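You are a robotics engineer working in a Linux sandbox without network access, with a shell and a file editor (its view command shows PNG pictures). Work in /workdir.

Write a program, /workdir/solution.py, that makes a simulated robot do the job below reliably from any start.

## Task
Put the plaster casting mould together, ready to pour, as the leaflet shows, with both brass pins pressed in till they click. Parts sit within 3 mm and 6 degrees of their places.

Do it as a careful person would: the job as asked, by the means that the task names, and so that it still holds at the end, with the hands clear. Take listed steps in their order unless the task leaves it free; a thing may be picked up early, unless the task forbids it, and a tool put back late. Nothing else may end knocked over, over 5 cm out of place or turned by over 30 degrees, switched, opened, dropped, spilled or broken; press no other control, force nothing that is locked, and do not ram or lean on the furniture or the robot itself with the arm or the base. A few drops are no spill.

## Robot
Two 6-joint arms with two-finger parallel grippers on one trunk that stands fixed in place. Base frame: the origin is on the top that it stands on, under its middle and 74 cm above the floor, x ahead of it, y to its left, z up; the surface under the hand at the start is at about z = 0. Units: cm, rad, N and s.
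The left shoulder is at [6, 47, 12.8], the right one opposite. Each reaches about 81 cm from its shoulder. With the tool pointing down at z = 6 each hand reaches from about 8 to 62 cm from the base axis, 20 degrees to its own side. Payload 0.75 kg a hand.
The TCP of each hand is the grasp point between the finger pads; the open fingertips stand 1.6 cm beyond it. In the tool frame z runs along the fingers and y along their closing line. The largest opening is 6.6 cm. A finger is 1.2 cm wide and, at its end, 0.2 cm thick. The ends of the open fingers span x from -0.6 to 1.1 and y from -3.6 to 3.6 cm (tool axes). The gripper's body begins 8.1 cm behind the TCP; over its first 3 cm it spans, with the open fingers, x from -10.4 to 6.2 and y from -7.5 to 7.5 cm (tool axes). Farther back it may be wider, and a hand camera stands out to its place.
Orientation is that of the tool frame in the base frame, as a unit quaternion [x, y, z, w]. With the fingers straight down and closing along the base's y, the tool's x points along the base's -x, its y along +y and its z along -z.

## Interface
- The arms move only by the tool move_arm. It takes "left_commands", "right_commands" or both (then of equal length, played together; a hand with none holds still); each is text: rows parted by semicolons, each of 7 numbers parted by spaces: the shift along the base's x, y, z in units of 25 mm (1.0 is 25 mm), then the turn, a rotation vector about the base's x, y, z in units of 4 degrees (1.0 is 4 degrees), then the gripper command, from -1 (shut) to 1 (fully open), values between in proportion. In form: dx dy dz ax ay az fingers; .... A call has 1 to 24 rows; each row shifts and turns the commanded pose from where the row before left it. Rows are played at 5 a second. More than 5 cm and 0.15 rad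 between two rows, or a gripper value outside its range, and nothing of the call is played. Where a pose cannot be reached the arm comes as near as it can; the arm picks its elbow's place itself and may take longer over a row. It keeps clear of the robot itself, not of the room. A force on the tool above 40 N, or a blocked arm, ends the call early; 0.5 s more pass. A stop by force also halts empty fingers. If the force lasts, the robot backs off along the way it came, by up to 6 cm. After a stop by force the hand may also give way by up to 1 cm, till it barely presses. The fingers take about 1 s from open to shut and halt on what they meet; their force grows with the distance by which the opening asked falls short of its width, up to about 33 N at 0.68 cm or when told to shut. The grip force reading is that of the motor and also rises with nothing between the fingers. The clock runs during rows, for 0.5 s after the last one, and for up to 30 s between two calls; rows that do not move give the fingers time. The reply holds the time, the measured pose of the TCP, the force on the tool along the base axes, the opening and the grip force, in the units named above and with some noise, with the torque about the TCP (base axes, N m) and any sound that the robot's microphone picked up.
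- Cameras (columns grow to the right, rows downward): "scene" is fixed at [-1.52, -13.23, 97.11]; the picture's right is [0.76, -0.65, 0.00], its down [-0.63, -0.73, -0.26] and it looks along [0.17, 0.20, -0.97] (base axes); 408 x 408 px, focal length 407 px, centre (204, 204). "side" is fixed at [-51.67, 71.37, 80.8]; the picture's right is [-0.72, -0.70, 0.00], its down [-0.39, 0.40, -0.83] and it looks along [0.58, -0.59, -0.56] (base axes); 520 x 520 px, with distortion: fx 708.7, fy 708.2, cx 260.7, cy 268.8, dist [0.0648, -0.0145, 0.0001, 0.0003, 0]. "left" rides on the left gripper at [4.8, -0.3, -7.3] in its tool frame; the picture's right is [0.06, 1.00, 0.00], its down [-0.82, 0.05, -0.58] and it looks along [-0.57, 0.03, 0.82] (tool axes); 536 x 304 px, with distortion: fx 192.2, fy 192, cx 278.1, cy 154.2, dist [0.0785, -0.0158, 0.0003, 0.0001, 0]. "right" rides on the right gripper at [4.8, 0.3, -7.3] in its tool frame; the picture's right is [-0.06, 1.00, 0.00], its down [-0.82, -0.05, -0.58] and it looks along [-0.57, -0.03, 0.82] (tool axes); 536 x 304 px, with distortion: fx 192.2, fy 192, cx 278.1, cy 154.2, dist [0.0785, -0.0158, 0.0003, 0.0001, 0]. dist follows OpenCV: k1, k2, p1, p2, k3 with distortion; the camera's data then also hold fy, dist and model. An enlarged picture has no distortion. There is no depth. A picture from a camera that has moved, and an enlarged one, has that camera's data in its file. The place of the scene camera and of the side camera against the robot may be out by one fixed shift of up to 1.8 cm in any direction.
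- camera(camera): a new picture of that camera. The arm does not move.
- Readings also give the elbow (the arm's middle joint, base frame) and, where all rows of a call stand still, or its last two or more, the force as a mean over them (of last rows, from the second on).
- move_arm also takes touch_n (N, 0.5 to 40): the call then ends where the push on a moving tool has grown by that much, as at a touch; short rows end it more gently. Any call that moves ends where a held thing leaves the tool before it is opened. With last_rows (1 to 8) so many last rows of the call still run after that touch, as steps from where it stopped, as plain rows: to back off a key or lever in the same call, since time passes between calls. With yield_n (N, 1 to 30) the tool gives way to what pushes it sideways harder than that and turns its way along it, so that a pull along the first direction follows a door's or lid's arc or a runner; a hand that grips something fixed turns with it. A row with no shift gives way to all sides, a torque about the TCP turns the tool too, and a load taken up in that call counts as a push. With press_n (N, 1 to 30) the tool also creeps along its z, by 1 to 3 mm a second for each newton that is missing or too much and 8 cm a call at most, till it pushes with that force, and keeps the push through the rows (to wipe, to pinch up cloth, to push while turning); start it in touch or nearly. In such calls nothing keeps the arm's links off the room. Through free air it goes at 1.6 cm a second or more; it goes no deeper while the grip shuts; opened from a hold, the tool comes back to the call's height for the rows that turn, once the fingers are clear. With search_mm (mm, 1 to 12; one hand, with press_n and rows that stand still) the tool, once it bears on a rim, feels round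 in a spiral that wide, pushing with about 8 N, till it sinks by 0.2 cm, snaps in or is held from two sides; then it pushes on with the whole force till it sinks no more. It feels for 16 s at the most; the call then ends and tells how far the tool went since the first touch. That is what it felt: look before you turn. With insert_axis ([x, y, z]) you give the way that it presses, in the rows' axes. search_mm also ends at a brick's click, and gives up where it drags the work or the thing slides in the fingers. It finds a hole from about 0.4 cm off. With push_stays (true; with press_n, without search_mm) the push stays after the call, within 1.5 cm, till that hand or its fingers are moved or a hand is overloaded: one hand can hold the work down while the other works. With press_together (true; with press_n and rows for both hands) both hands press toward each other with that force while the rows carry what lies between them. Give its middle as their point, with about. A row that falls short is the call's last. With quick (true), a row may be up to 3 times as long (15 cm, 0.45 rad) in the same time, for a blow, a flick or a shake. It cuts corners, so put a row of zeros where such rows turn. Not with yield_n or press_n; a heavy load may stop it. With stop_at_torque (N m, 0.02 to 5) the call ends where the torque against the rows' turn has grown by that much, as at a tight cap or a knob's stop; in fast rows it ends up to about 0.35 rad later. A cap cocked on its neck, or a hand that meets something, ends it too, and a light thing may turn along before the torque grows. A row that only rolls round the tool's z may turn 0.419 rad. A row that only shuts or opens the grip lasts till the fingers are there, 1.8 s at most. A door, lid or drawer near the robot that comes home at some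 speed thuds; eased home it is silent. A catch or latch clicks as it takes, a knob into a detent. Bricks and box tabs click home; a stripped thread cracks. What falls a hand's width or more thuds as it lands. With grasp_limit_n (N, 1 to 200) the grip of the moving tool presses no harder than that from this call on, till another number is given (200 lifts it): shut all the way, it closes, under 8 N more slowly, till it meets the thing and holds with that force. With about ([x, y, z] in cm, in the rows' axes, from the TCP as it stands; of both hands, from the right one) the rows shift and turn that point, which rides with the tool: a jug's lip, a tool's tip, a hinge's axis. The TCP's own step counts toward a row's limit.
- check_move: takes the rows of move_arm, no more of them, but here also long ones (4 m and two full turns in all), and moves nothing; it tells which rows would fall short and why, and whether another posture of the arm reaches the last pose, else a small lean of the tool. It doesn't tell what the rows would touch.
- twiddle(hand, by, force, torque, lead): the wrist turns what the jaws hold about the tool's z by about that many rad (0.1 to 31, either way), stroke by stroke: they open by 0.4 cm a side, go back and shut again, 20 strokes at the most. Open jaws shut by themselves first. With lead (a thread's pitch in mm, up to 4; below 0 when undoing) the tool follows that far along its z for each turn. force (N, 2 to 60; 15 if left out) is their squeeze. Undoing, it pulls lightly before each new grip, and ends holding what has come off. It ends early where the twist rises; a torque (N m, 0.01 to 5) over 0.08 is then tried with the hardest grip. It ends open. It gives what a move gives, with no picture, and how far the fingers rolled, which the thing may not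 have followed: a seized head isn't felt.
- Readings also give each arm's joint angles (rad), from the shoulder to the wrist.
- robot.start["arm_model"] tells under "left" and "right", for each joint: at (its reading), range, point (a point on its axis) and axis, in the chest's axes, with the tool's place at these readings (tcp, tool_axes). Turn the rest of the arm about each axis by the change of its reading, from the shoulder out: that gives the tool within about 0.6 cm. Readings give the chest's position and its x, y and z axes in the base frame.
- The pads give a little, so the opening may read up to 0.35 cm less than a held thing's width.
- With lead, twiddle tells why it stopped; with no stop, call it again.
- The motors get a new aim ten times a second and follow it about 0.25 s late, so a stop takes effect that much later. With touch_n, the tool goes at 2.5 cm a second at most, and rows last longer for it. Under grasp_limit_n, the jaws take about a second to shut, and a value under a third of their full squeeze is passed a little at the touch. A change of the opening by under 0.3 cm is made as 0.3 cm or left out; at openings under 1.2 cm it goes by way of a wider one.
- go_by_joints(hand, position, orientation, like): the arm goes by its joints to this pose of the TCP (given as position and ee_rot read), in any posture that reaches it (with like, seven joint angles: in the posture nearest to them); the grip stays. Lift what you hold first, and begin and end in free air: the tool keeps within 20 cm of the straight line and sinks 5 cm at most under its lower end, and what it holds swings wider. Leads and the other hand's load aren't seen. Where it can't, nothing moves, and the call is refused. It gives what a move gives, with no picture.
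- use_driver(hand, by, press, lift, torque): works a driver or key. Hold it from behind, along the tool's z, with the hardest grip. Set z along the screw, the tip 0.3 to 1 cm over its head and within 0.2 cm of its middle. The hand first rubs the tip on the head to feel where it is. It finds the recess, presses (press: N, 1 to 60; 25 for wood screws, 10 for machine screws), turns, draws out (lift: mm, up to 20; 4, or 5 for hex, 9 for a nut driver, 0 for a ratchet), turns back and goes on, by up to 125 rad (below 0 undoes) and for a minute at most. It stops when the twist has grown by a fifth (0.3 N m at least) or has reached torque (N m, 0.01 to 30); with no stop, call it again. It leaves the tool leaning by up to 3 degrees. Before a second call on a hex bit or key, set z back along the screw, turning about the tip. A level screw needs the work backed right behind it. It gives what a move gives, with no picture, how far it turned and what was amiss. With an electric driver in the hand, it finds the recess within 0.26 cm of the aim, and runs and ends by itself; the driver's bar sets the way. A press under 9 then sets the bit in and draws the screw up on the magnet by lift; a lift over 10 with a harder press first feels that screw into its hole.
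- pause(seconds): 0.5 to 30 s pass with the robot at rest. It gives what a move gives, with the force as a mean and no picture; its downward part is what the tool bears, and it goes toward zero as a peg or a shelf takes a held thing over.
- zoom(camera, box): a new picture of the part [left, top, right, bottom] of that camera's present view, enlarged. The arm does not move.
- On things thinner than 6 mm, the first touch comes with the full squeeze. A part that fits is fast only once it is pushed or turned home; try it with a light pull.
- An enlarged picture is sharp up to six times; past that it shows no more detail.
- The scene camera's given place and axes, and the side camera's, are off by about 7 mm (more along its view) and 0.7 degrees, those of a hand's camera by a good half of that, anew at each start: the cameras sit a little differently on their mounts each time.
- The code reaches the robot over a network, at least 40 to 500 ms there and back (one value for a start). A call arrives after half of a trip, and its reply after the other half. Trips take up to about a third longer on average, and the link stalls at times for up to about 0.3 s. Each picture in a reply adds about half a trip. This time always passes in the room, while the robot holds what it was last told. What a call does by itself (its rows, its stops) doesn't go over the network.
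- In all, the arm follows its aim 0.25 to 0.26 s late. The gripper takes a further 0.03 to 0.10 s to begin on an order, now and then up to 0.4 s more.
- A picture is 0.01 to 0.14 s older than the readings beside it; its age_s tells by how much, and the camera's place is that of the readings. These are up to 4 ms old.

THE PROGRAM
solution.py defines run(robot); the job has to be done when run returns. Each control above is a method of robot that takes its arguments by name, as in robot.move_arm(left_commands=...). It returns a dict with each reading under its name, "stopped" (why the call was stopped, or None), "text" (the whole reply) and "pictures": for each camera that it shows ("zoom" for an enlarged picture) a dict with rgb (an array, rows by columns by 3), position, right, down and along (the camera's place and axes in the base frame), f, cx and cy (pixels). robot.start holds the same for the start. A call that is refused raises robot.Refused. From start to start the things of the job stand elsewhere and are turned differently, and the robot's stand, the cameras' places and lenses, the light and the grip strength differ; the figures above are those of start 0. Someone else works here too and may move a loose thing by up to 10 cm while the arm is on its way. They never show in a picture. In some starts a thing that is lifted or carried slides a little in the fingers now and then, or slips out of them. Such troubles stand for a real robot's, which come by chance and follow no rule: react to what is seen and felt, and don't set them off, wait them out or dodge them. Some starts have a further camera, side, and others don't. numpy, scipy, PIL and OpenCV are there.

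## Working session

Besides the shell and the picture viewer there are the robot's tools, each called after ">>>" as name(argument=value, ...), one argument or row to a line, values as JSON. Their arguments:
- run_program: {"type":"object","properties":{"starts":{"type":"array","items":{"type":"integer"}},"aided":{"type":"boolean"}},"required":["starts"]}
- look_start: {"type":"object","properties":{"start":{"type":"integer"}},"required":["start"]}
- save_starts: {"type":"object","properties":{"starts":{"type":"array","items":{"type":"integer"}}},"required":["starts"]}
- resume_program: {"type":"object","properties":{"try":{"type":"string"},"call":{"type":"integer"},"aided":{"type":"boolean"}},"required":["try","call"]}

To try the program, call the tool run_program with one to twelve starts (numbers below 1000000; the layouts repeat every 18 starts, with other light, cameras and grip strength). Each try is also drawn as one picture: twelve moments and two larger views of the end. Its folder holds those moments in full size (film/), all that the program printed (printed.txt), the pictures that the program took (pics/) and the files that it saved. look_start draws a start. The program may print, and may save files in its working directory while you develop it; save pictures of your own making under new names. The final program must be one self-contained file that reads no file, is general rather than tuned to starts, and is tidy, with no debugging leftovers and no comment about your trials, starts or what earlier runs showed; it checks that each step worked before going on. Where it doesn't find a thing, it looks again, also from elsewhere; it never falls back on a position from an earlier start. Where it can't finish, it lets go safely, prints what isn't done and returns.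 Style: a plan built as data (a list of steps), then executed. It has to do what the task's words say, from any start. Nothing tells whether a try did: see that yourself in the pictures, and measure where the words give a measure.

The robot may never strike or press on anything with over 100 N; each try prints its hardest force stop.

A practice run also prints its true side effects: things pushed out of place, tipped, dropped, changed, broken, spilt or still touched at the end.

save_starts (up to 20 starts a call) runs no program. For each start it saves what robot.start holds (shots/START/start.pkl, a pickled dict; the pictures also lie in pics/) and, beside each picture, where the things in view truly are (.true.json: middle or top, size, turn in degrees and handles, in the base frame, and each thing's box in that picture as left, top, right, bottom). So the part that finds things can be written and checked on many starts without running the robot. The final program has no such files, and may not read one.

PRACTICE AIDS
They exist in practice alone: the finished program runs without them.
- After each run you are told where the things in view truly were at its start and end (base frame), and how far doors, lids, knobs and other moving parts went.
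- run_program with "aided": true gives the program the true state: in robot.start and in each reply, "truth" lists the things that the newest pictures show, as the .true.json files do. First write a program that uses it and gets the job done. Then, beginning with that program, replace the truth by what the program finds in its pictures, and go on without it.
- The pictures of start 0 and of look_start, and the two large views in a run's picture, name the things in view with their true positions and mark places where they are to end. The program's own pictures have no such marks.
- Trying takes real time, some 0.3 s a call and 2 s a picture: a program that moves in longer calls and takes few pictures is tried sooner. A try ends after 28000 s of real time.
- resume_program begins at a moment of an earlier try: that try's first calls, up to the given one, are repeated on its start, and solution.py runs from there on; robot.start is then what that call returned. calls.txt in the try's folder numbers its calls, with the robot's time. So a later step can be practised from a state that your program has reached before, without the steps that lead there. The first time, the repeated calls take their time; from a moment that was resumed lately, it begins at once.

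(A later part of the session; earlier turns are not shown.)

```bash
cd /workdir && cat src/20_parts.py; cat sub.py; cat build.sh; cat devlog.py
```

```text
# ------------------------------------------------------------------ the gripper

TIP = np.array([0.33, 0.0, 1.6])
WIDEST = 6.6
BLADE = np.vstack([box((-0.17, 0.83), (0, 0.1), (1.6,)), box((-1.84, 1.91), (0.43, 2.19), (-3.5,))])
KNUCKLE = np.vstack([BLADE[4:], box((-2.9, 3.0), (0.5, 2.65), (-4.5, -5.6)), box((-2.2, 2.2), (0.5, 2.6), (-7,))])
SIDES = (1, -1)
FINGERS = [Shape([BLADE * (1, side, 1), KNUCKLE * (1, side, 1)]) for side in SIDES]
BLADES = [Shape([BLADE * (1, side, 1)], step=0.2,
                hollow=lambda p: (p[:, 2] < -2.6) | ((p[:, 0] > 0.9) & (np.abs(p[:, 1]) < 0.4))) for side in SIDES]
PALM = Shape([box((-2.4, 2.4), (-7.5, 7.5), (-9.8, -7)), box((-3.5, 2.5), (-3.3, 3.3), (-23, -9.8)),
              box((-11.7, -3.5), (-2.6, 2.6), (-13.8, -9.2)), box((2.4, 6.3), (-1.3, 1.3), (-9, -7))], step=3)
LINK = Shape([box((-3, 3), (-3.8, 3.8), (-3, 32))], step=3)


def finger_points():
    """Points over the skin of one finger, at an opening of zero."""
    rows = []
    for k, share in enumerate(np.linspace(0, 1, 13)):
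        low_in, low_out, high_in, high_out = BLADE[:4] + share * (BLADE[4:] - BLADE[:4])
        rows += [low_in, low_out, high_in, high_out] + [(low_out + high_out) / 2, (low_in + high_in) / 2] * (k % 3 == 0)
    return np.vstack([rows, grid((-2.9, 0, 3.0), (0.5, 2.65), (-4.5, -5.6))])


FINGER_POINTS = finger_points()
TIP_LEEWAY = np.tile(np.clip(0.2 * (FINGER_POINTS[:, 2:] - 0.6), 0, 0.2) * Z, (2, 1))
PALM_BALLS = np.array([(x, y, -8.4, 1.6) for x in (-1.1, 1.1) for y in (-6.2, -3.1, 0, 3.1, 6.2)] + [
    (5.1, 0, -8, 1.4), (-9.2, -0.8, -11.4, 2.6), (-9.2, 0.8, -11.4, 2.6), (-5.3, 0, -12, 2.4),
    (0, 0, -12, 3.2), (0, 0, -16, 3.4), (0, 0, -20, 4.2)])


# ------------------------------------------------------------------ the things of the job

@dataclass
class Grasp:
    """The tool's pose in the part's frame, the width between the pads, and how much worse than the best it is."""
    pose: np.ndarray
    width: float
    cost: float

    @property
    def opening(self):
        return min(self.width + (1.2 if self.width > 4 else 0.9), WIDEST)


@dataclass(eq=False)
class Kind:
    name: str
    shape: Shape
    detail: float               # pixels to the centimetre that a search needs
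    rests: list                 # the ways it lies: its own direction that points down, and the headings that differ
    tint: tuple = None          # ranges of log(red / green) and log(green² / red / blue), against the foot's white
    tinted: Shape = None        # what has that tint, if not all of it
    twins: tuple = (np.eye(4),)
    lookalikes: tuple = ()      # turns that leave its outline nearly the same, unless it is seen from one direction
    telling: tuple = (0, 1, 0)  # that direction
    is_round: bool = False
    grasps: list = field(default_factory=list)
    feel_down: float = 0.0      # how much deeper than a grasp says the fingertips feel for the table
    steady: int = 1             # how many of the ways it lies are fit for setting it down

    def __post_init__(self):
        self.tinted, self.tint_weight = self.tinted or self.shape, 1.0 if self.tint else 0.0

    @property
    def tilt(self):
        """How far from level it may be found: only the parts to be picked up lie about anyhow."""
        return 0.1 if self.grasps else 0.012


def pinches(spot, closing, width, leans, depth, cost=0.0, ahead=-Z):
    """Grasps that shut on a spot, the fingers pointing along `ahead` turned about the closing line."""
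    grasps = []
    for lean, side in itertools.product(leans, SIDES):
        along = turn(closing * lean * DEG)[:3, :3] @ ahead
        rot = np.c_[np.cross(side * closing, along), side * closing, along]
        beyond = depth(lean * DEG) if callable(depth) else depth
        grasps.append(Grasp(frame(rot, spot + beyond * along - rot @ TIP), width, cost + min(abs(lean) / 90, 1) ** 2))
    return grasps


def pin_depth(lean):
    """How far the fingertips can pass the axis of a lying pin and stay clear of the table."""
    return (0.48 - 0.5 * np.cos(lean)) / max(np.sin(lean), 0.2) if lean > 0.3 else 0.2


def half_shape():
    cavity = np.array([(1.8, 0), (2.5, 1.6), (2.6, 3.0), (2.0, 4.8), (1.1, 6.2), (1.1, 10.2)])
    arc = dict(sides=16, arc=(-np.pi / 2, np.pi / 2))
    body = prism([(0, -4), (2.6, -4), (4, -2.6), (4, 2.6), (2.6, 4), (0, 4)], (0, 6.2))
    neck = box((0, 2.6), (-2.6, 2.6), (6.2, 9.55))
    spigot = lathe([(1.7, 9.55), (1.7, 10.2)], **arc)
    lug = box((4, 7), (-1.6, 1.6), (0, 1.6))
    flange = np.vstack([box((0, 1.1), (4, 6.15), (0, 4.6)), box((0, 0.9), (4, 6.15), (5,))])
    lines = [(np.insert(cavity * (side, 1), 0, 0, axis=1), -X) for side in SIDES]
    lines += [(ring(1.1, 10.2, **arc), Z), (ring(0.7, 1.6, (PIN_SPACING, 0), sides=16), Z)]
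    return Shape([body, neck, spigot, lug, flange, flange * (1, -1, 1)], lines, step=0.35,
                 hollow=lambda p: np.hypot(p[:, 0], p[:, 1]) < np.interp(p[:, 2], *cavity.T[::-1]) - 0.01)


PIN_SPACING, FOOT_TOP, BOARD_TOP = 5.4, 2.8, 1.2
HALF_TURN = turn(Z * np.pi)
ALL_ROUND, HALF_ROUND, NO_HEADING = 2 * np.pi, np.pi, 0.0
SPIN = 15 * DEG                 # the step by which a round part is tried about its axis
HOLDERS = [box((-9, 1), (7.9, 11.1), (BOARD_TOP, 2.6)), box((6.3, 10.7), (6.3, 10.7), (BOARD_TOP, 3.8))]

FOOT = Kind("foot", Shape([box((-7.8, 7.8), (-6.6, 6.6), (0, FOOT_TOP))],
                          [(ring(0.64, FOOT_TOP, (side * PIN_SPACING, 0), sides=16), Z) for side in SIDES]
                          + [(ring(1.72, FOOT_TOP), Z)], step=0.4),
            3.0, [(-Z, HALF_ROUND)])

BOARD = Kind("board", Shape([box((-34, 34), (-13, 13), (0, BOARD_TOP)), *HOLDERS],
                            [(ring(0.66, 2.6, (x, 9.5), sides=12), Z) for x in (-7, -1)]
                            + [(ring(1.08, 3.8, (8.5, 8.5), sides=12), Z)], step=0.8),
             2.0, [(-Z, ALL_ROUND)], tint=((0.24, 0.55), (0.0, 0.25)), tinted=Shape(HOLDERS, step=5))

PAGE = shift(0, -9.65, 0.45) @ turn(X * 59.75 * DEG)
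PRINT = [[(x, 0.6, 0), (x, 26.7, 0)] for x in (-6.72, 6.72)] + [
    [(9.4, 0.95, 0), (17.5, 0.95, 0), (17.5, 7.7, 0), (9.4, 7.7, 0), (9.4, 0.95, 0)]]
LEAFLET = Kind("leaflet", Shape([moved(PAGE, box((-21, 21), (-0.1, 29.9), (-0.1, 0)))],
                                [(moved(PAGE, line), PAGE[:3, 2]) for line in PRINT], step=1.2),
               2.5, [(-Z, ALL_ROUND)], tint=((-0.03, 0.04), (-0.06, 0.05)))

PIN = Kind("pin", Shape([lathe([(0.45, 0), (0.6, 0.15), (0.6, 3.85), (0.45, 4)], sides=24)], step=0.15),
           8.0, [(X, HALF_ROUND), (-Z, NO_HEADING)], tint=((0.05, 0.55), (0.36, 1.2)),
           twins=(np.eye(4), turn(Y * np.pi, 2 * Z)), is_round=True, feel_down=0.25,
           grasps=pinches(2.9 * Z, Y, 1.2, (0, 10, 47, 54, 61, 70), pin_depth)
           + pinches(2.9 * Z, Y, 1.2, (20, 30, 39, 80), pin_depth, 2.0)
           + pinches(2 * Z, Y, 1.2, (60, 90), pin_depth, 1.0)
           + [grasp for side in SIDES
              for grasp in pinches(2 * Z + side * Y / 4, Z, 4.0, (0, 7.5), 0.15, 1.0, ahead=-X)])

HALF = Kind("half", half_shape(), 4.0,
            [(-Z, ALL_ROUND), (-X, ALL_ROUND), ((0.87, 0, 0.48), ALL_ROUND), ((0.6, 0.78, 0.15), ALL_ROUND),
             ((0.6, -0.78, 0.15), ALL_ROUND)],
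            grasps=pinches(np.array([1.6, 0, 7.8]), Y, 5.2, range(-80, 81, 10), 0.7)
            + [grasp for side in SIDES for grasp in pinches(np.array([1.3, side * 1.85, 8.2]), X, 2.6,
                                                            side * np.array([0, -20, -40, -60, -90]), 0.6, 5.5)])

CLAMP = Kind("clamp", Shape([box((-1.55, 1.55), (-0.9, 0.9), (3.25, 4))]
                            + [box((side * 1.55, side * 1.2), (-0.9, 0.9), (0, 3.25)) for side in SIDES], step=0.2),
             7.0, [(-Z, HALF_ROUND), (X, ALL_ROUND), (Y, ALL_ROUND), (Z, HALF_ROUND)],
             tint=((-0.55, -0.12), (-0.35, 0.05)), twins=(np.eye(4), HALF_TURN), steady=3,
             lookalikes=tuple(turn(Y * angle * DEG, 2 * Z) for angle in (90, 180, 270)),
             grasps=pinches(3.1 * Z, X, 3.1, (0, 15, 23, 30, 45, 60, 75, 90, -23, -45), 0.4)
             + pinches(np.array([0, 0.25, 3.4]), X, 3.1, (0, 19, 22, 25, 28, 32), 0.15, 0.7)
             + pinches(3.6 * Z, Y, 1.8, (0, 15, 30), 0.6, 0.5)
             + pinches(2 * Z, X, 3.1, (105, 120, 135, 150, 180), 0.4)
             + pinches(np.array([1.1, 0, 3.5]), Y, 1.8, range(45, 151, 15), 0.35, 0.5)
             + pinches(np.array([1.2, 0, 2]), Z, 4.0, range(-135, 136, 15), 0.45, 2.0, ahead=-X))

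COLLAR = Kind("collar", Shape([lathe([(2.7, 0), (2.7, 3.2)])], [(ring(1.1, 3.2), Z), (ring(1.8, 0), -Z)]),
              5.0, [(-Z, NO_HEADING), (X, ALL_ROUND), (Z, NO_HEADING)], is_round=True, steady=2,
              lookalikes=(turn(X * np.pi, 1.6 * Z),), telling=(0, 0.5, 0.87),
              grasps=pinches(1.7 * Z, Y, 5.4, (0, 15, 30, 45, 53, 60, 66, 72, 78), 0.7)
              + pinches(1.6 * Z, Y, 5.4, (90, 105, 120, 128, 135, 150), 0.7, 1.0))

FUNNEL = Kind("funnel", Shape([lathe([(0.9, 0), (0.9, 1.8)], sides=24), lathe([(1.4, 1.8), (2.72, 3.4), (2.75, 4.75)])],
                              [(ring(0.8, 2.2), Z)], mouth=(2.5, 4.75), step=0.2),
              5.0, [(-Z, NO_HEADING), ((0.88, 0, -0.47), ALL_ROUND), (X, ALL_ROUND), (Z, NO_HEADING)],
              tint=((0.55, 3.0), (-3.0, -0.25)), is_round=True, steady=2,
              grasps=pinches(4.0 * Z, Y, 5.45, (0, 15, 30, 45, 60), 0.6)
              + pinches(4.0 * Z, Y, 5.45, (75, 90, 120, 135), 0.5, 2.0))

SEATS = {PIN: [(-7, 9.5, 1.4, 0.9), (-1, 9.5, 1.4, 0.9)], FUNNEL: [(8.5, 8.5, 1.8, 1.3)]}
PARTS = (FUNNEL, HALF, COLLAR, CLAMP, PIN)
WANTED = {FOOT: 1, BOARD: 1, LEAFLET: 1, FUNNEL: 1, HALF: 2, COLLAR: 1, CLAMP: 2, PIN: 2}
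def sub(f,a,b,n=1):
    f='/workdir/'+f if '/' in f or f.endswith('.py') else [x for x in __import__('glob').glob('/workdir/src/*.py') if f in x][0]
    s=open(f).read(); assert a in s,(f,a); open(f,'w').write(s.replace(a,b) if n==0 else s.replace(a,b,n))
def between(f,a,b,new):
    f=[x for x in __import__('glob').glob('/workdir/src/*.py') if f in x][0]
    s=open(f).read(); i=s.index(a); j=s.index(b,i) if b else len(s); open(f,'w').write(s[:i]+new+s[j:])
#!/bin/sh
cd /workdir; cat src/*.py > solution.py
[ "$1" = final ] || cat devlog.py >> solution.py
[ "$1" = faults ] && cat faults.py >> solution.py
python3 -c "import ast;ast.parse(open('solution.py').read())"


# ================================================================== practice logging (not in the final program)
import time as _time, pickle as _pickle, traceback as _tb, os as _os
np.set_printoptions(precision=2, suppress=True, linewidth=200)
_LOG = open("log.txt", "w"); _S = dict(n=0, t=0.0, img=0, depth=0, w=None, truth={}); _REC = []
def _log(*a):
    print(f"{_S['n']:4d} {_S['t']:6.1f} " + "  " * _S['depth'] + " ".join(str(x) for x in a), file=_LOG, flush=True)
def _short(a):
    if isinstance(a, Thing): return f"{a.kind.name}@{np.round(a.middle, 1)}"
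    if isinstance(a, (Arm, Camera, Kind)) or type(a).__name__ == "Step": return a.name
    if isinstance(a, Transfer):
        return f"T({_short(a.thing)} cost {a.cost:.1f} {a.arm.name} lean {np.degrees(np.arccos(-a.grasp.pose[2, 2])):.0f} w{a.grasp.width} {'stop ' + _short(a.stops[0]) if len(a.stops) else ''})"
    if isinstance(a, Goal): return f"G({np.round(a.pose[:3, 3], 2)})"
    if isinstance(a, np.ndarray) and a.shape == (4, 4): return f"P({np.round(a[:3, 3], 1)} z{np.round(a[:3, 2], 2)} x{np.round(a[:3, 0], 2)})"
    if isinstance(a, np.ndarray) and a.ndim == 3: return f"{len(a)} poses"
    if isinstance(a, set): a = list(a)
    if isinstance(a, View): return "view"
    if isinstance(a, float): return f"{a:.2f}"
    if isinstance(a, (list, tuple)): return "[" + ",".join(_short(x) for x in a) + "]"
    return str(a)
def _dump():
    w = _S['w']
    _pickle.dump(dict(things=[(t.kind.name, t.pose, t.goal and t.goal.step.name, t.parent.name if t.parent in w.arms else None) for t in w.things], cloth=w.heaps().astype(np.float16),
        arms=[(a.q, a.offsets, a.width, a.grasp and a.grasp.width, a.camera.local) for a in w.arms]), open(f"world{_S['n']:04d}.pkl", "wb"))
def _true(thing):
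    T = _S['truth']; f = T.get("foot"); c = [t for t in T.get(thing.kind.name, []) if np.linalg.norm(np.array(t["centre"]) - thing.middle) < 6]
    if not f or not c: return ""
    t = min(c, key=lambda t: np.linalg.norm(np.array(t["centre"]) - f[0]["centre"] - thing.middle + _S['w'].foot.middle))
    d = _S['w'].foot.pose[:3, :3].T @ (np.array(t["centre"]) - f[0]["centre"]) + (0, 0, 1.4) - moved(thing.goal.step.place, thing.kind.shape.centre)
    return f"TRUE {np.round(10 * d)} t{t['tilt']} footerr {np.round(10 * (_S['w'].foot.middle - f[0]['centre']))}"
def _trace(cls, name):
    f = getattr(cls, name)
    def g(self, *a, **k):
        _log(">", name, *map(_short, a)); _S['depth'] += 1
        try: r = f(self, *a, **k)
        except Trouble as e:
            if not getattr(e, "told", 0): _log("TROUBLE", e); e.told = 1; _dump(); _S.setdefault("troubles", []).append(f"{_S['n']}:{e}")
            raise
        finally: _S['depth'] -= 1
        if r is not None: _log("<", name, _short(r))
        if name == "take_stock": _dump()
        if name == "inspect" or (name == "press" and a[0].clicked): a = (0, a[-1]); _log("SITS", a[1].goal.step.name, np.round(10 * (moved(a[1].local, a[1].kind.shape.centre) - moved(a[1].goal.step.place, a[1].kind.shape.centre)), 1), f"{np.degrees(misfit(a[1].kind, a[1].local, a[1].goal.step.place)[1]):.1f}deg", _true(a[1]))
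        return r
    setattr(cls, name, g)
for _c, _ns in ((Worker, "travel calibrate survey search pick put press inspect let_go get_clear set_down make_sure look_again lower_and_leave"), (Job, "advance take_stock"), (World, "forget")):
    for _n in _ns.split():
        if hasattr(_c, _n): _trace(_c, _n)
def _overlay(view, items, old, screens, text, name):
    c = np.vstack([moved(p, s.corners) for s, p in items]); px = view.project(c)
    lo, hi = np.clip(px.min(0), 0, view.size), np.clip(px.max(0), 0, view.size); m = 0.3 * (hi - lo).max() + 15
    k = 420 / min((hi - lo).max() + 2 * m, view.size.max()); v = view.cut(lo - m, hi + m, k)
    im = np.ascontiguousarray(v.rgb[..., ::-1]); im = np.clip(im * (190 / max(np.percentile(im, 97), 60)), 0, 255).astype(np.uint8)
    for it, col, r in ((old, (0, 0, 255), 8), (items, (0, 255, 0), 12)):
        for p in expected_edges(v, it, screens).pixels: cv2.circle(im, (int(p[0] * 16), int(p[1] * 16)), r, col, -1, cv2.LINE_AA, 4)
    cv2.putText(im, text, (3, 14), 0, 0.45, (0, 255, 255), 1, cv2.LINE_AA)
    _S['img'] += 1; cv2.imwrite(f"o{_S['img']:04d}_{name}.jpg", im, [cv2.IMWRITE_JPEG_QUALITY, 88])
_align, _observe, _ofing, _adopt, _identify = World.align, World.observe, World.observe_fingers, World.adopt, identify
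def _al(self, camera, view, node, items, screens, detail):
    r = _align(self, camera, view, node, items, screens, detail); _S['al'] = (r, items, screens, view.pose); return r
def _ob(self, camera, view, thing, *a, **k):
    _S['al'] = None; r = _observe(self, camera, view, thing, *a, **k)
    if _S['al'] and _S['al'][0][0] is not None:
        (motion, news), items, screens, view.pose = _S['al']; q, seen = quality(view, thing.kind, motion @ items[0][1], screens)
        text = f"{camera.name} {thing.kind.name} {r} q{q:.2f} seen{seen:.2f} d{news[2] @ np.linalg.solve(news[1], news[2]):.0f}"
        if seen > 0.15 and (thing.kind is not BOARD or not camera.parent):
            _overlay(view, [(s, motion @ p) for s, p in items], items, screens, f"{_S['img'] + 1} c{_S['n']} " + text, thing.kind.name)
        _log(f"o{_S['img']}", text, "mm", np.round(news[2][:3] * 10, 1), "deg", np.round(np.degrees(news[2][3:]), 1), "sd", np.round(np.sqrt(np.diag(news[3]))[:3] * 10, 1))
    return r
def _of(self, arm, view):
    _ofing(self, arm, view); (motion, news), items, screens, view.pose = _S['al']; new = [(s, motion @ p) for s, p in items]
    text = f"fingers {agreement(view, new)[0]:.2f} w{arm.width:.2f}"; _overlay(view, new, items, screens, f"{_S['img'] + 1} " + text, "fingers")
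    _log(f"o{_S['img']}", text, np.round(news[2][:3] * 10, 1), "offsets", np.round(arm.offsets * 1000))
def _ad(self, *a):
    t = _adopt(self, *a); _log("adopt", _short(t), f"tilt {np.degrees(np.arccos(t.pose[2, 2])):.0f}"); return t
_tell, _topple = World.tell_apart, World.has_toppled
def _te(self, camera, view, thing):
    z = thing.pose[:3, 2]; _tell(self, camera, view, thing); _log("tell_apart", camera.name, _short(thing), z, "->", thing.pose[:3, 2], "ambiguous" * int(thing.ambiguous))
def _to(self, *a):
    r = _topple(self, *a)
    if r: _log("TOPPLED", a[2].name)
    return r
World.tell_apart, World.has_toppled = _te, _to
def identify(views, kind, spot, *a):
    r = _identify(views, kind, spot, *a); _log("identify", kind.name, np.round(spot, 1), f"{r[0]:.2f}"); return r
World.align, World.observe, World.observe_fingers, World.adopt = _al, _ob, _of, _ad
_settle, _follow, _set_jaws, _init = Arm.settle, Arm.follow, Arm.set_jaws, World.__init__
def _se(self, pose, within, point=TIP, **k):
    n = _S['n']; _settle(self, pose, within, point, **k)
    _log(f"settle {_S['n'] - n} calls miss mm", np.round(10 * (moved(self.pose, point) - moved(pose, point)), 1), f"{np.degrees(gap(pose, self.pose)[1]):.1f}deg")
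_push, _send = Arm.push, Arm.send
def _pu(self, way, depth, limit, point=TIP, **k):
    T = _S['truth']
    if self.held and limit == 5 and T.get("foot") and T.get(self.held.kind.name):
        h = self.held; t = min(T[h.kind.name], key=lambda t: np.linalg.norm(t["centre"] - h.middle))
        e = 10 * (np.array(t["centre"]) - T["foot"][0]["centre"] - h.middle + _S['w'].foot.middle); ray = unit(h.middle - self.camera.pose[:3, 3])
        _log("HELD", h.kind.name, self.name, "true-believed", np.round(e, 1), "ray", ray, "closing", self.pose[:3, 1], f"tilt {t['tilt']} vs {np.degrees(np.arccos(h.pose[2, 2])):.1f}", "axis", h.pose[:3, 2])
    c = self.clicks; _S['push'] = (moved(self.pose, point), point, []); r = _push(self, way, depth, limit, point, **k)
    _log(f"push {depth:.2f} lim {limit} -> {r:.2f}", "CLICK" * (self.clicks - c), " ".join(_S['push'][2])); _S['push'] = None; return r
def _sn(self, *a, **k):
    _send(self, *a, **k)
    if _S.get('push'):
        p0, point, out = _S['push']; d = 10 * (moved(self.pose, point) - p0); out.append("%.0f,%.0f,%.1f|%.0f,%.0f,%.0f" % (*d, *self.force))
def _sj(self, opening, **k):
    _set_jaws(self, opening, **k); _log(f"jaws {opening:.2f} -> {self.width}")
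def _in(self, *a): _init(self, *a); _S['w'] = self
Arm.settle, Arm.push, Arm.send, Arm.set_jaws, World.__init__ = _se, _pu, _sn, _sj, _in
class _Tap:
    def __init__(s, robot): s.r, s.start, s.Refused = robot, robot.start, robot.Refused; s.keep("start", {}, robot.start)
    def keep(s, name, k, r):
        r = dict(r); r["pictures"] = {c: {**p, "rgb": cv2.imencode(".png", p["rgb"])[1]} for c, p in r.get("pictures", {}).items()}; _REC.append((name, k, r))
    def __getattr__(s, name):
        def call(**k):
            r = getattr(s.r, name)(**k); _S['n'] += 1; _S['t'] = r.get("time", _S['t']); s.keep(name, k, r)
            T = r.get("truth") or []; T = T["things"] if isinstance(T, dict) else T
            for nm in {t["name"].split()[-1] for t in T}: _S['truth'][nm] = [t for t in T if t["name"].split()[-1] == nm]
            if "left_ft_force" in r: _S['F'] = {h: np.round(r.get(h + "_mean force", r[h + "_ft_force"]), 0) for h in ("left", "right")}
            odd = [l for l in r["text"].splitlines() if name not in ("camera", "zoom") and not l.startswith(("time", "left", "right", "chest", "stops so far", "truth"))]
            if odd: _log("TEXT", " | ".join(odd)[:300])
            return r
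        return call
_run = run
def run(robot):
    t0 = _time.process_time()
    try: _run(_Tap(robot))
    except Exception: _log(_tb.format_exc()); print(_tb.format_exc()[-250:])
    finally:
        _pickle.dump(_REC, open("rec.pkl", "wb")); w = _S['w']
        for t in w.things: _log("END", _short(t), np.round(t.local[:3, 3], 2) if t.parent else "")
        print(f"cpu {_time.process_time() - t0:.0f}")
```

```bash
cd /workdir && sed -n '/def push/,/def ease/p' src/40_arm.py; cat st.sh lg2.sh t41.py t45.py dev.py; sh st.sh 023_start203 | tail -50
```

```text
    def push(self, way, depth, limit, point=TIP, bearing=0.0):
        """Go along a direction by `depth`, or till a click, or till a force of `limit` gets the tool no farther.

        It bears down meanwhile with a force of `bearing`, tells how far it went, and leaves the arm at ease.
        """
        start, first, gone, force, clicks = self.pose, self.q, 0.0, 0.0, self.clicks
        ways = self.readings_at(shift(min(depth, 1.0) * way) @ start) - first
        lead, slopes = self.lead(ways * (np.abs(ways) > 0.001)), self.slopes_at(point)[:3]
        notch = np.clip(0.25 / np.linalg.norm(slopes @ (way @ slopes / STIFFNESS)), limit / 11, 3.0)
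        while gone < depth - 0.07 and force <= limit and self.clicks == clicks and np.linalg.norm(self.force) < 34:
            ahead = self.readings_at(shift(min(gone + 0.22, depth) * way) @ start)
            self.send([ahead + lead + (force * way - bearing * Z) @ slopes / STIFFNESS])
            before, gone = gone, way @ (moved(self.pose, point) - moved(start, point))
            force = max(force + notch * (gone - before < 0.06) - notch * (gone - before > 0.3), 0.0)
        if force or bearing:
            self.ease()
        return gone

    def ease(self):
#!/bin/sh
# story of one try: sh st.sh 020_start113 [from] [to]
awk -v a=${2:-0} -v b=${3:-99999} '$1>=a && $1<=b' runs/$1/log.txt | grep "> pick\|> put\|> press\|> set_down\|TROUBLE\|SITS\|TOPPLED\|adopt\|> forget\|> search\|TEXT.*\(thud\|crack\)\|tell_apart${X:+\\|$X}" | sed 's/  */ /g; s/\[ /[/g; s/> pick T//; s/ z\[.*//; s/ footerr.*//; s/^ *\([0-9]*\) [0-9.]* /\1 /; s/was stopped: stopped in row//; s/; the commanded.*//; s/(the readings.*//' | cut -c1-${W:-105}
#!/bin/sh
awk -v a=$2 -v b=$3 '$1>=a && $1<=b' runs/$1/log.txt | grep -v "None\|> park${4:+\\|$4}" | sed 's/  */ /g; s/\[ /[/g; s/ sd \[.*//; s/^ *\([0-9]*\) [0-9.]* /\1 /' | cut -c1-${W:-230}
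from dev import *
import sim,types
things,cloth,start=sim.load(sys.argv[1]); d=pickle.load(open(sys.argv[1],'rb'))
job=Job(types.SimpleNamespace(start=start,Refused=Exception),PLAN); w=job.world; w.heaps=lambda:cloth
for k,p in things: w.things.append(w.belief.add(Thing(sim.KINDS[k],p),spread(.1,.01)))
for a,(q,o,*_) in zip(w.arms,d['arms']): a.calibrated=True; a.q=q; a.offsets=o
t=w.all_of(sim.KINDS[sys.argv[2]])[int(sys.argv[3])]; T=Terrain(w.obstacles([t])); print(t.middle,'in board',moved(inverse(w.board.pose),t.middle),'axis',w.board.pose[:3,:3].T@t.pose[:3,2])
for a in w.arms:
    sp=Space(a,T); V=variants(t.kind); c=sp.rate_grasps(t.kind,t.kind.grasps,t.pose)
    for k in np.argsort(c.ravel())[:8]:
        v,g=np.unravel_index(k,c.shape); g_=t.kind.grasps[g]; tool=t.pose@V[v]@g_.pose
        if np.isfinite(c[v,g]): print(a.name,f'c{c[v,g]:.1f}+{g_.cost:.1f} lean{np.degrees(np.arccos(-g_.pose[2,2])):.0f} w{g_.width}',sim.why(sp,tool,g_,LIFT),'z',w.board.pose[:3,:3].T@tool[:3,2],'x',w.board.pose[:3,:3].T@tool[:3,0])
from dev import *
d=pickle.load(open(sys.argv[1],'rb'))
for a in d['arms']: print(a[0],a[1],posture_room(a[0]))
print([(k,p[:3,3].round(1).tolist(),g,h) for k,p,g,h in d['things']])
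import glob,pickle,sys,os
for _f in sorted(glob.glob('/workdir/src/*.py')): exec(compile(open(_f).read(),_f,'exec'))
np.set_printoptions(precision=2,suppress=True,linewidth=200)
def draw(view,items,screens=(),col=(0,255,0),im=None,k=1):
    if im is None:
        im=np.ascontiguousarray(view.rgb[...,::-1]); im=np.clip(im*(150/np.percentile(im,90)),0,255).astype(np.uint8)
        if k!=1: im=cv2.resize(im,None,fx=k,fy=k,interpolation=cv2.INTER_CUBIC)
    if items:
        e=expected_edges(view,items,screens)
        for p in (e.pixels+.5)*k-.5: cv2.circle(im,(int(p[0]*16),int(p[1]*16)),10,col,-1,cv2.LINE_AA,4)
    return im
def sheet(ims,path,cols=4,size=400):
    out=[]
    for im in ims:
        s=size/max(im.shape[:2]); im=cv2.resize(im,None,fx=s,fy=s,interpolation=cv2.INTER_AREA if s<1 else cv2.INTER_CUBIC); out.append(im)
    h=max(i.shape[0] for i in out); w=max(i.shape[1] for i in out)
    S=np.zeros((h*((len(out)+cols-1)//cols),w*cols,3),np.uint8)
    for k,im in enumerate(out): S[k//cols*h:k//cols*h+im.shape[0],k%cols*w:k%cols*w+im.shape[1]]=im
    cv2.imwrite(path,S)
def dataset():
    for d in sorted(glob.glob('/workdir/runs/00[78]_*')): yield d,pickle.load(open(d+'/log.pkl','rb'))
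def align2d(view,items,cm=3.0,res=10):
    c=moved(items[0][1],items[0][0].centre); s=res/view.pixels_per_cm(c); v=view.cut((0,0),view.size,s); r=int(cm*res)
    maps=np.pad(heading_maps(v),((0,0),(r,r),(r,r))); e=expected_edges(v,items); e.pixels=e.pixels+r
    sc=slide(maps,e,r); i,j=np.unravel_index(sc.argmax(),sc.shape)
    return shift(view.pose[:3,:2]@np.array([j-r,i-r])/res),sc.max()
10 adopt foot@[15.5 -10.9 0.9] tilt 0
10 adopt board@[18.5 -0.5 1.3] tilt 1
10 adopt funnel@[32.3 -13.4 1.8] tilt 3
10 adopt half@[15.3 -23.1 6. ] tilt 0
10 adopt half@[17.9 28.9 6.6] tilt 0
11 tell_apart scene collar@[28.6 -24.9 2.9] [0. 0.01 1. ] -> [0. 0.01 1. ] 
11 adopt collar@[28.6 -24.9 2.9] tilt 1
11 tell_apart scene clamp@[21.8 16.8 2.4] [0. 0.01 1. ] -> [0. 0.01 1. ] 
11 adopt clamp@[21.8 16.8 2.4] tilt 1
11 tell_apart scene clamp@[9. 15.9 3.2] [-0.02 -0.05 1. ] -> [-0.02 -0.05 1. ] 
11 adopt clamp@[9. 15.9 3.2] tilt 3
11 adopt pin@[25.2 -1.7 1. ] tilt 88
12 adopt pin@[18.1 1.7 1. ] tilt 86
33 (pin@[17.7 -0. 1.8] cost 1.7 left lean 47 w1.2 )
41 > forget pin@[17.7 -0.1 1.8]
41 TROUBLE the pin is not where it was thought to be
49 adopt pin@[10.1 -5.2 1.4] tilt 90
49 (pin@[24.7 -3.5 1.8] cost 6.2 left lean 70 w1.2 )
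68 > put left G([21.61 -12.31 2.61])
105 SITS first pin [0.2 0.2 4.5] 0.3deg TRUE [0. -0. 5.] t0
105 > press pin@[21.6 -12.3 5. ]
122 SITS first pin [0. 0. 0.] 0.0deg TRUE [0. -1. -0.] t0
125 TROUBLE no way was found to bring the second pin
135 TROUBLE no way was found to bring the second pin
145 TROUBLE no way was found to bring the second pin
155 TROUBLE no way was found to bring the second pin
165 TROUBLE no way was found to bring the second pin
175 TROUBLE no way was found to bring the second pin
185 TROUBLE no way was found to bring the second pin
```

```bash
cd /workdir && sh st.sh 023_start210 | cut -c1-260 | head -70
```

```text
15 adopt foot@[18.7 2.6 3.3] tilt 2
15 adopt board@[18.5 -1.4 1.6] tilt 1
15 adopt funnel@[19.1 -16.1 2.4] tilt 2
15 adopt half@[19.6 19.8 6.8] tilt 0
15 adopt half@[14.9 -25. 6.7] tilt 0
15 tell_apart scene collar@[27.6 -20.8 2.9] [0. 0. 1.] -> [0. 0. 1.] 
15 adopt collar@[27.6 -20.8 2.9] tilt 0
15 tell_apart scene clamp@[13.3 35. 1.6] [0.56 -0.83 -0.02] -> [0.56 -0.83 -0.02] ambiguous
15 adopt clamp@[13.3 35. 1.6] tilt 91
15 tell_apart scene clamp@[30.3 20.7 2. ] [-0. 0.01 1. ] -> [-0. 0.01 1. ] ambiguous
15 adopt clamp@[30.3 20.7 2. ] tilt 1
15 adopt pin@[4.6 -11.8 0.8] tilt 90
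15 adopt pin@[28.4 -14.4 1.2] tilt 89
38 (pin@[3.3 -12.5 0.6] cost 10.8 right lean 90 w4.0 stop P([21.3 -12.5 1.8]
59 > set_down right 4 poses
78 (pin@[21.3 -10.6 1.8] cost 2.9 right lean 61 w1.2 )
100 > put right G([10.96 3.56 2.61])
130 SITS first pin [-0.6 0.5 10.4] 1.0deg TRUE [-1. -1. 11.] t179
130 > press pin@[11. 3.5 5.6]
157 SITS first pin [-1.6 -0.2 -1.3] 0.4deg TRUE [-1. -1. 6.] t177
157 (pin@[26.9 -14.9 1.8] cost 14.1 right lean 80 w1.2 stop P([21.3 -12.5 1.8]
178 > set_down right 3 poses
193 (pin@[21.1 -10.2 1.8] cost 2.4 left lean 61 w1.2 )
222 > put left G([21.6 1.25 2.61])
265 SITS second pin [-0. -0.4 5.6] 1.1deg TRUE [-0. 1. 5.] t179
265 > press pin@[21.6 1.3 5.2]
282 SITS second pin [0. 0. 0.] 0.0deg TRUE [-0. 0. 0.] t180
282 (half@[13.9 -25.6 6.3] cost 0.3 right lean 20 w5.2 )
301 > put right G([16.29 2.41 4. ])
357 > forget half@[12.9 3.1 9.1]
357 TROUBLE the half has not stayed where it was put
374 > search [half]
383 adopt half@[-6.7 -13.2 2. ] tilt 119
384 (half@[18.6 19.1 6.3] cost 6.4 left lean 40 w2.6 )
405 > put left G([14.56 2.77 4. ])
470 TROUBLE the left arm was stopped: it fell short
472 TROUBLE the left arm was stopped: it fell short
474 TROUBLE the left arm was stopped: it fell short
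476 > set_down left
503 > forget half@[-7.2 -14.3 1.4]
508 > search [half]
517 adopt half@[-6.9 -13.8 2. ] tilt 119
518 (half@[26.2 15.7 6.3] cost 1.0 left lean 20 w5.2 )
537 > put left G([14.62 2.76 4. ])
584 SITS first half [3.7 -6.5 11.5] 13.8deg TRUE [5. -7. 12.] t12
584 (half@[11. 4.2 10.2] cost 0.1 left lean 30 w5.2 )
604 > put left G([14.67 2.77 4. ])
655 SITS first half [3.4 -5.6 8.9] 13.5deg TRUE [4. -7. 9.] t11
```

```bash
cd /workdir && W=900 sh lg2.sh 023_start210 100 160 | cut -c1-900
```

```text
100 o50 right pin True q0.81 seen1.00 d1 mm [1.4 0.2 0.2] deg [-0.3 0. 1.4]
100 > put right G([10.96 3.56 2.61])
100 > travel right P([11.6 2.7 9.7] z[-0.48 0.73 -0.48] x[0.25 -0.41 -0.87])
103 o51 right pin True q0.86 seen1.00 d14 mm [0.2 -0.6 -1.4] deg [-1.4 -0.1 -0. ]
103 o51 right foot True q0.94 seen0.05 d1 mm [-0.7 -0.5 -0.3] deg [0. 0. 0.2]
104 o52 scene foot True q0.93 seen0.70 d2 mm [0.2 0.1 -0.2] deg [-0.1 -0.3 -0. ]
104 o53 scene pin True q0.85 seen0.98 d1 mm [0.1 0.2 -0.1] deg [0.5 0.9 0. ]
105 o54 side foot True q0.83 seen0.92 d4 mm [15.7 0.3 -18.1] deg [0.3 0.3 -0.4]
105 o55 side pin True q0.93 seen1.00 d1 mm [0.2 -0. -1.1] deg [-0.1 0.1 -0.4]
105 settle 0 calls miss mm [-1.1 0.1 0.7] 0.8deg
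106 settle 1 calls miss mm [-0.2 0.3 0.4] 0.3deg
107 o56 right pin True q0.89 seen1.00 d6 mm [-0. -0.2 -0.9] deg [-0. 0. 0.1]
107 o56 right foot True q0.92 seen0.11 d3 mm [0.1 -0.5 -0.4] deg [0.1 0.1 -0.1]
108 settle 1 calls miss mm [-0. 0.6 0.4] 0.2deg
109 o57 right pin True q0.88 seen1.00 d1 mm [-0.1 0.1 -0.4] deg [0.1 0.1 -0. ]
109 o57 right foot True q0.88 seen0.13 d4 mm [-0.3 -0.3 0.3] deg [-0. 0.2 -0.1]
113 settle 4 calls miss mm [0.3 -0.1 -0.8] 0.3deg
113 HELD pin right true-believed [0.4 0.7 -0.6] ray [-0.54 0.83 -0.15] closing [-0.83 -0.55 -0. ] tilt 180 vs 0.2 axis [0. -0. 1.]
123 push 0.82 lim 5 -> 0.79 0,1,-2.1|-0,0,2 0,1,-3.0|-0,-0,2 0,1,-3.0|-0,0,3 -0,0,-3.9|-0,-0,5 -0,1,-3.9|-0,-2,6 -1,-0,-5.4|-1,2,4 -0,-0,-6.1|-2,1,5 -0,-0,-6.5|-1,0,4 -0,-0,-7.9|-1,0,6 -0,-0,-7.3|-2,-3,0
123 > let_go right foot@[16.3 2.4 2.6]
124 jaws 2.10 -> 2.14
126 > inspect right pin@[11. 3.5 5.5]
127 jaws 6.60 -> 6.6
128 o58 right foot True q0.92 seen0.26 d1 mm [-0. -0.2 -0.2] deg [0.1 -0.1 0. ]
128 o59 right half True q0.53 seen0.89 d2 mm [-0.9 0.1 0.5] deg [0.1 -0. 0.2]
128 o60 right clamp True q0.50 seen0.20 d0 mm [0.3 0. 0.2] deg [0.1 0. 0.1]
128 o61 right clamp True q0.65 seen0.21 d1 mm [-0.2 0.2 0.3] deg [0.1 -0. -0. ]
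128 o62 right pin True q0.88 seen0.90 d0 mm [0. 0.2 0.7] deg [-0.1 -0. 0.1]
128 identify pin [1.7 18. 0.8] 0.42
129 o63 scene foot True q0.93 seen0.93 d1 mm [-0. 0.1 0.1] deg [-0.1 -0.2 0. ]
129 o64 scene pin True q0.84 seen0.92 d0 mm [0.4 -0.2 0. ] deg [-0. 0.1 -0. ]
130 o65 side foot True q0.85 seen0.93 d0 mm [0.1 -0. 0.2] deg [0. 0.1 -0.1]
130 o66 side pin True q0.92 seen0.92 d1 mm [0.2 -0.2 0.5] deg [0. 0.1 -0.9]
130 SITS first pin [-0.6 0.5 10.4] 1.0deg TRUE [-1. -1. 11.] t179 footerr [-7. -0. 0.]
130 > advance first pin
130 > press pin@[11. 3.5 5.6]
130 > travel left P([11.6 3.6 12.6] z[-0.37 -0.08 -0.92] x[-0.9 0.27 0.34]) 0.00
133 jaws 0.00 -> 0.0
135 jaws 0.00 -> 0.0
136 o67 left foot True q0.95 seen0.21 d0 mm [-0. -0.1 0.3] deg [-0. -0. -0.]
137 settle 1 calls miss mm [0.7 -0.4 0.5] 0.4deg
151 push 2.14 lim 33 -> 0.96 0,-0,-2.0|-0,-0,2 0,-0,-3.4|-0,-0,3 0,-1,-3.9|0,-1,4 2,-0,-5.8|0,1,6 2,-0,-6.2|-0,1,8 2,-0,-8.3|-0,-1,11 2,-1,-8.4|1,-3,14 2,-1,-8.5|1,-4,16 2,-1,-8.7|1,-2,20 3,-1,-8.9|-0,1,22 3,-1,-8.9|1,-3,28 3,-0,-9.1|0,-1,29 3,1,-9.6|0,-1,35 3,0,-8.3|-0,-0,2
153 > inspect left pin@[11. 3.5 5.6]
154 jaws 6.60 -> 6.6
155 o68 left foot True q0.94 seen1.00 d0 mm [-0. -0.2 0.2] deg [-0. 0. -0.1]
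155 o68 left half True q0.83 seen0.08 d1 mm [0.5 0. 0.2] deg [0. -0.1 -0.1]
155 o69 left pin True q0.80 seen0.66 d4 mm [2.3 -0. 0.2] deg [-0. 0.1 0.1]
155 identify pin [11.2 3.5 4. ] 0.00
156 o70 scene foot True q0.93 seen0.20 d2 mm [0.1 -0. -0.2] deg [-0.1 -0.3 -0. ]
157 o71 side foot True q0.87 seen0.89 d0 mm [0. 0.1 0.2] deg [0. 0.1 -0. ]
157 o72 side pin True q0.70 seen0.61 d4 mm [-0.6 -0.1 -1.6] deg [-0.1 0.2 -0.3]
157 SITS first pin [-1.6 -0.2 -1.3] 0.4deg TRUE [-1. -1. 6.] t177 footerr [-7. -0. 0.]
157 > advance second pin
157 > make_sure pin@[26.9 -14.9 1.8]
157 > pick T(pin@[26.9 -14.9 1.8] cost 14.1 right lean 80 w1.2 stop P([21.3 -12.5 1.8] z[0. 1. 0.] x[0. 0. -1.]))
157 > travel right P([28. -16.2 7.9] z[-0.12 0.14 -0.98] x[0.65 -0.73 -0.18]) 2.10
160 jaws 2.10 -> 2.11
```

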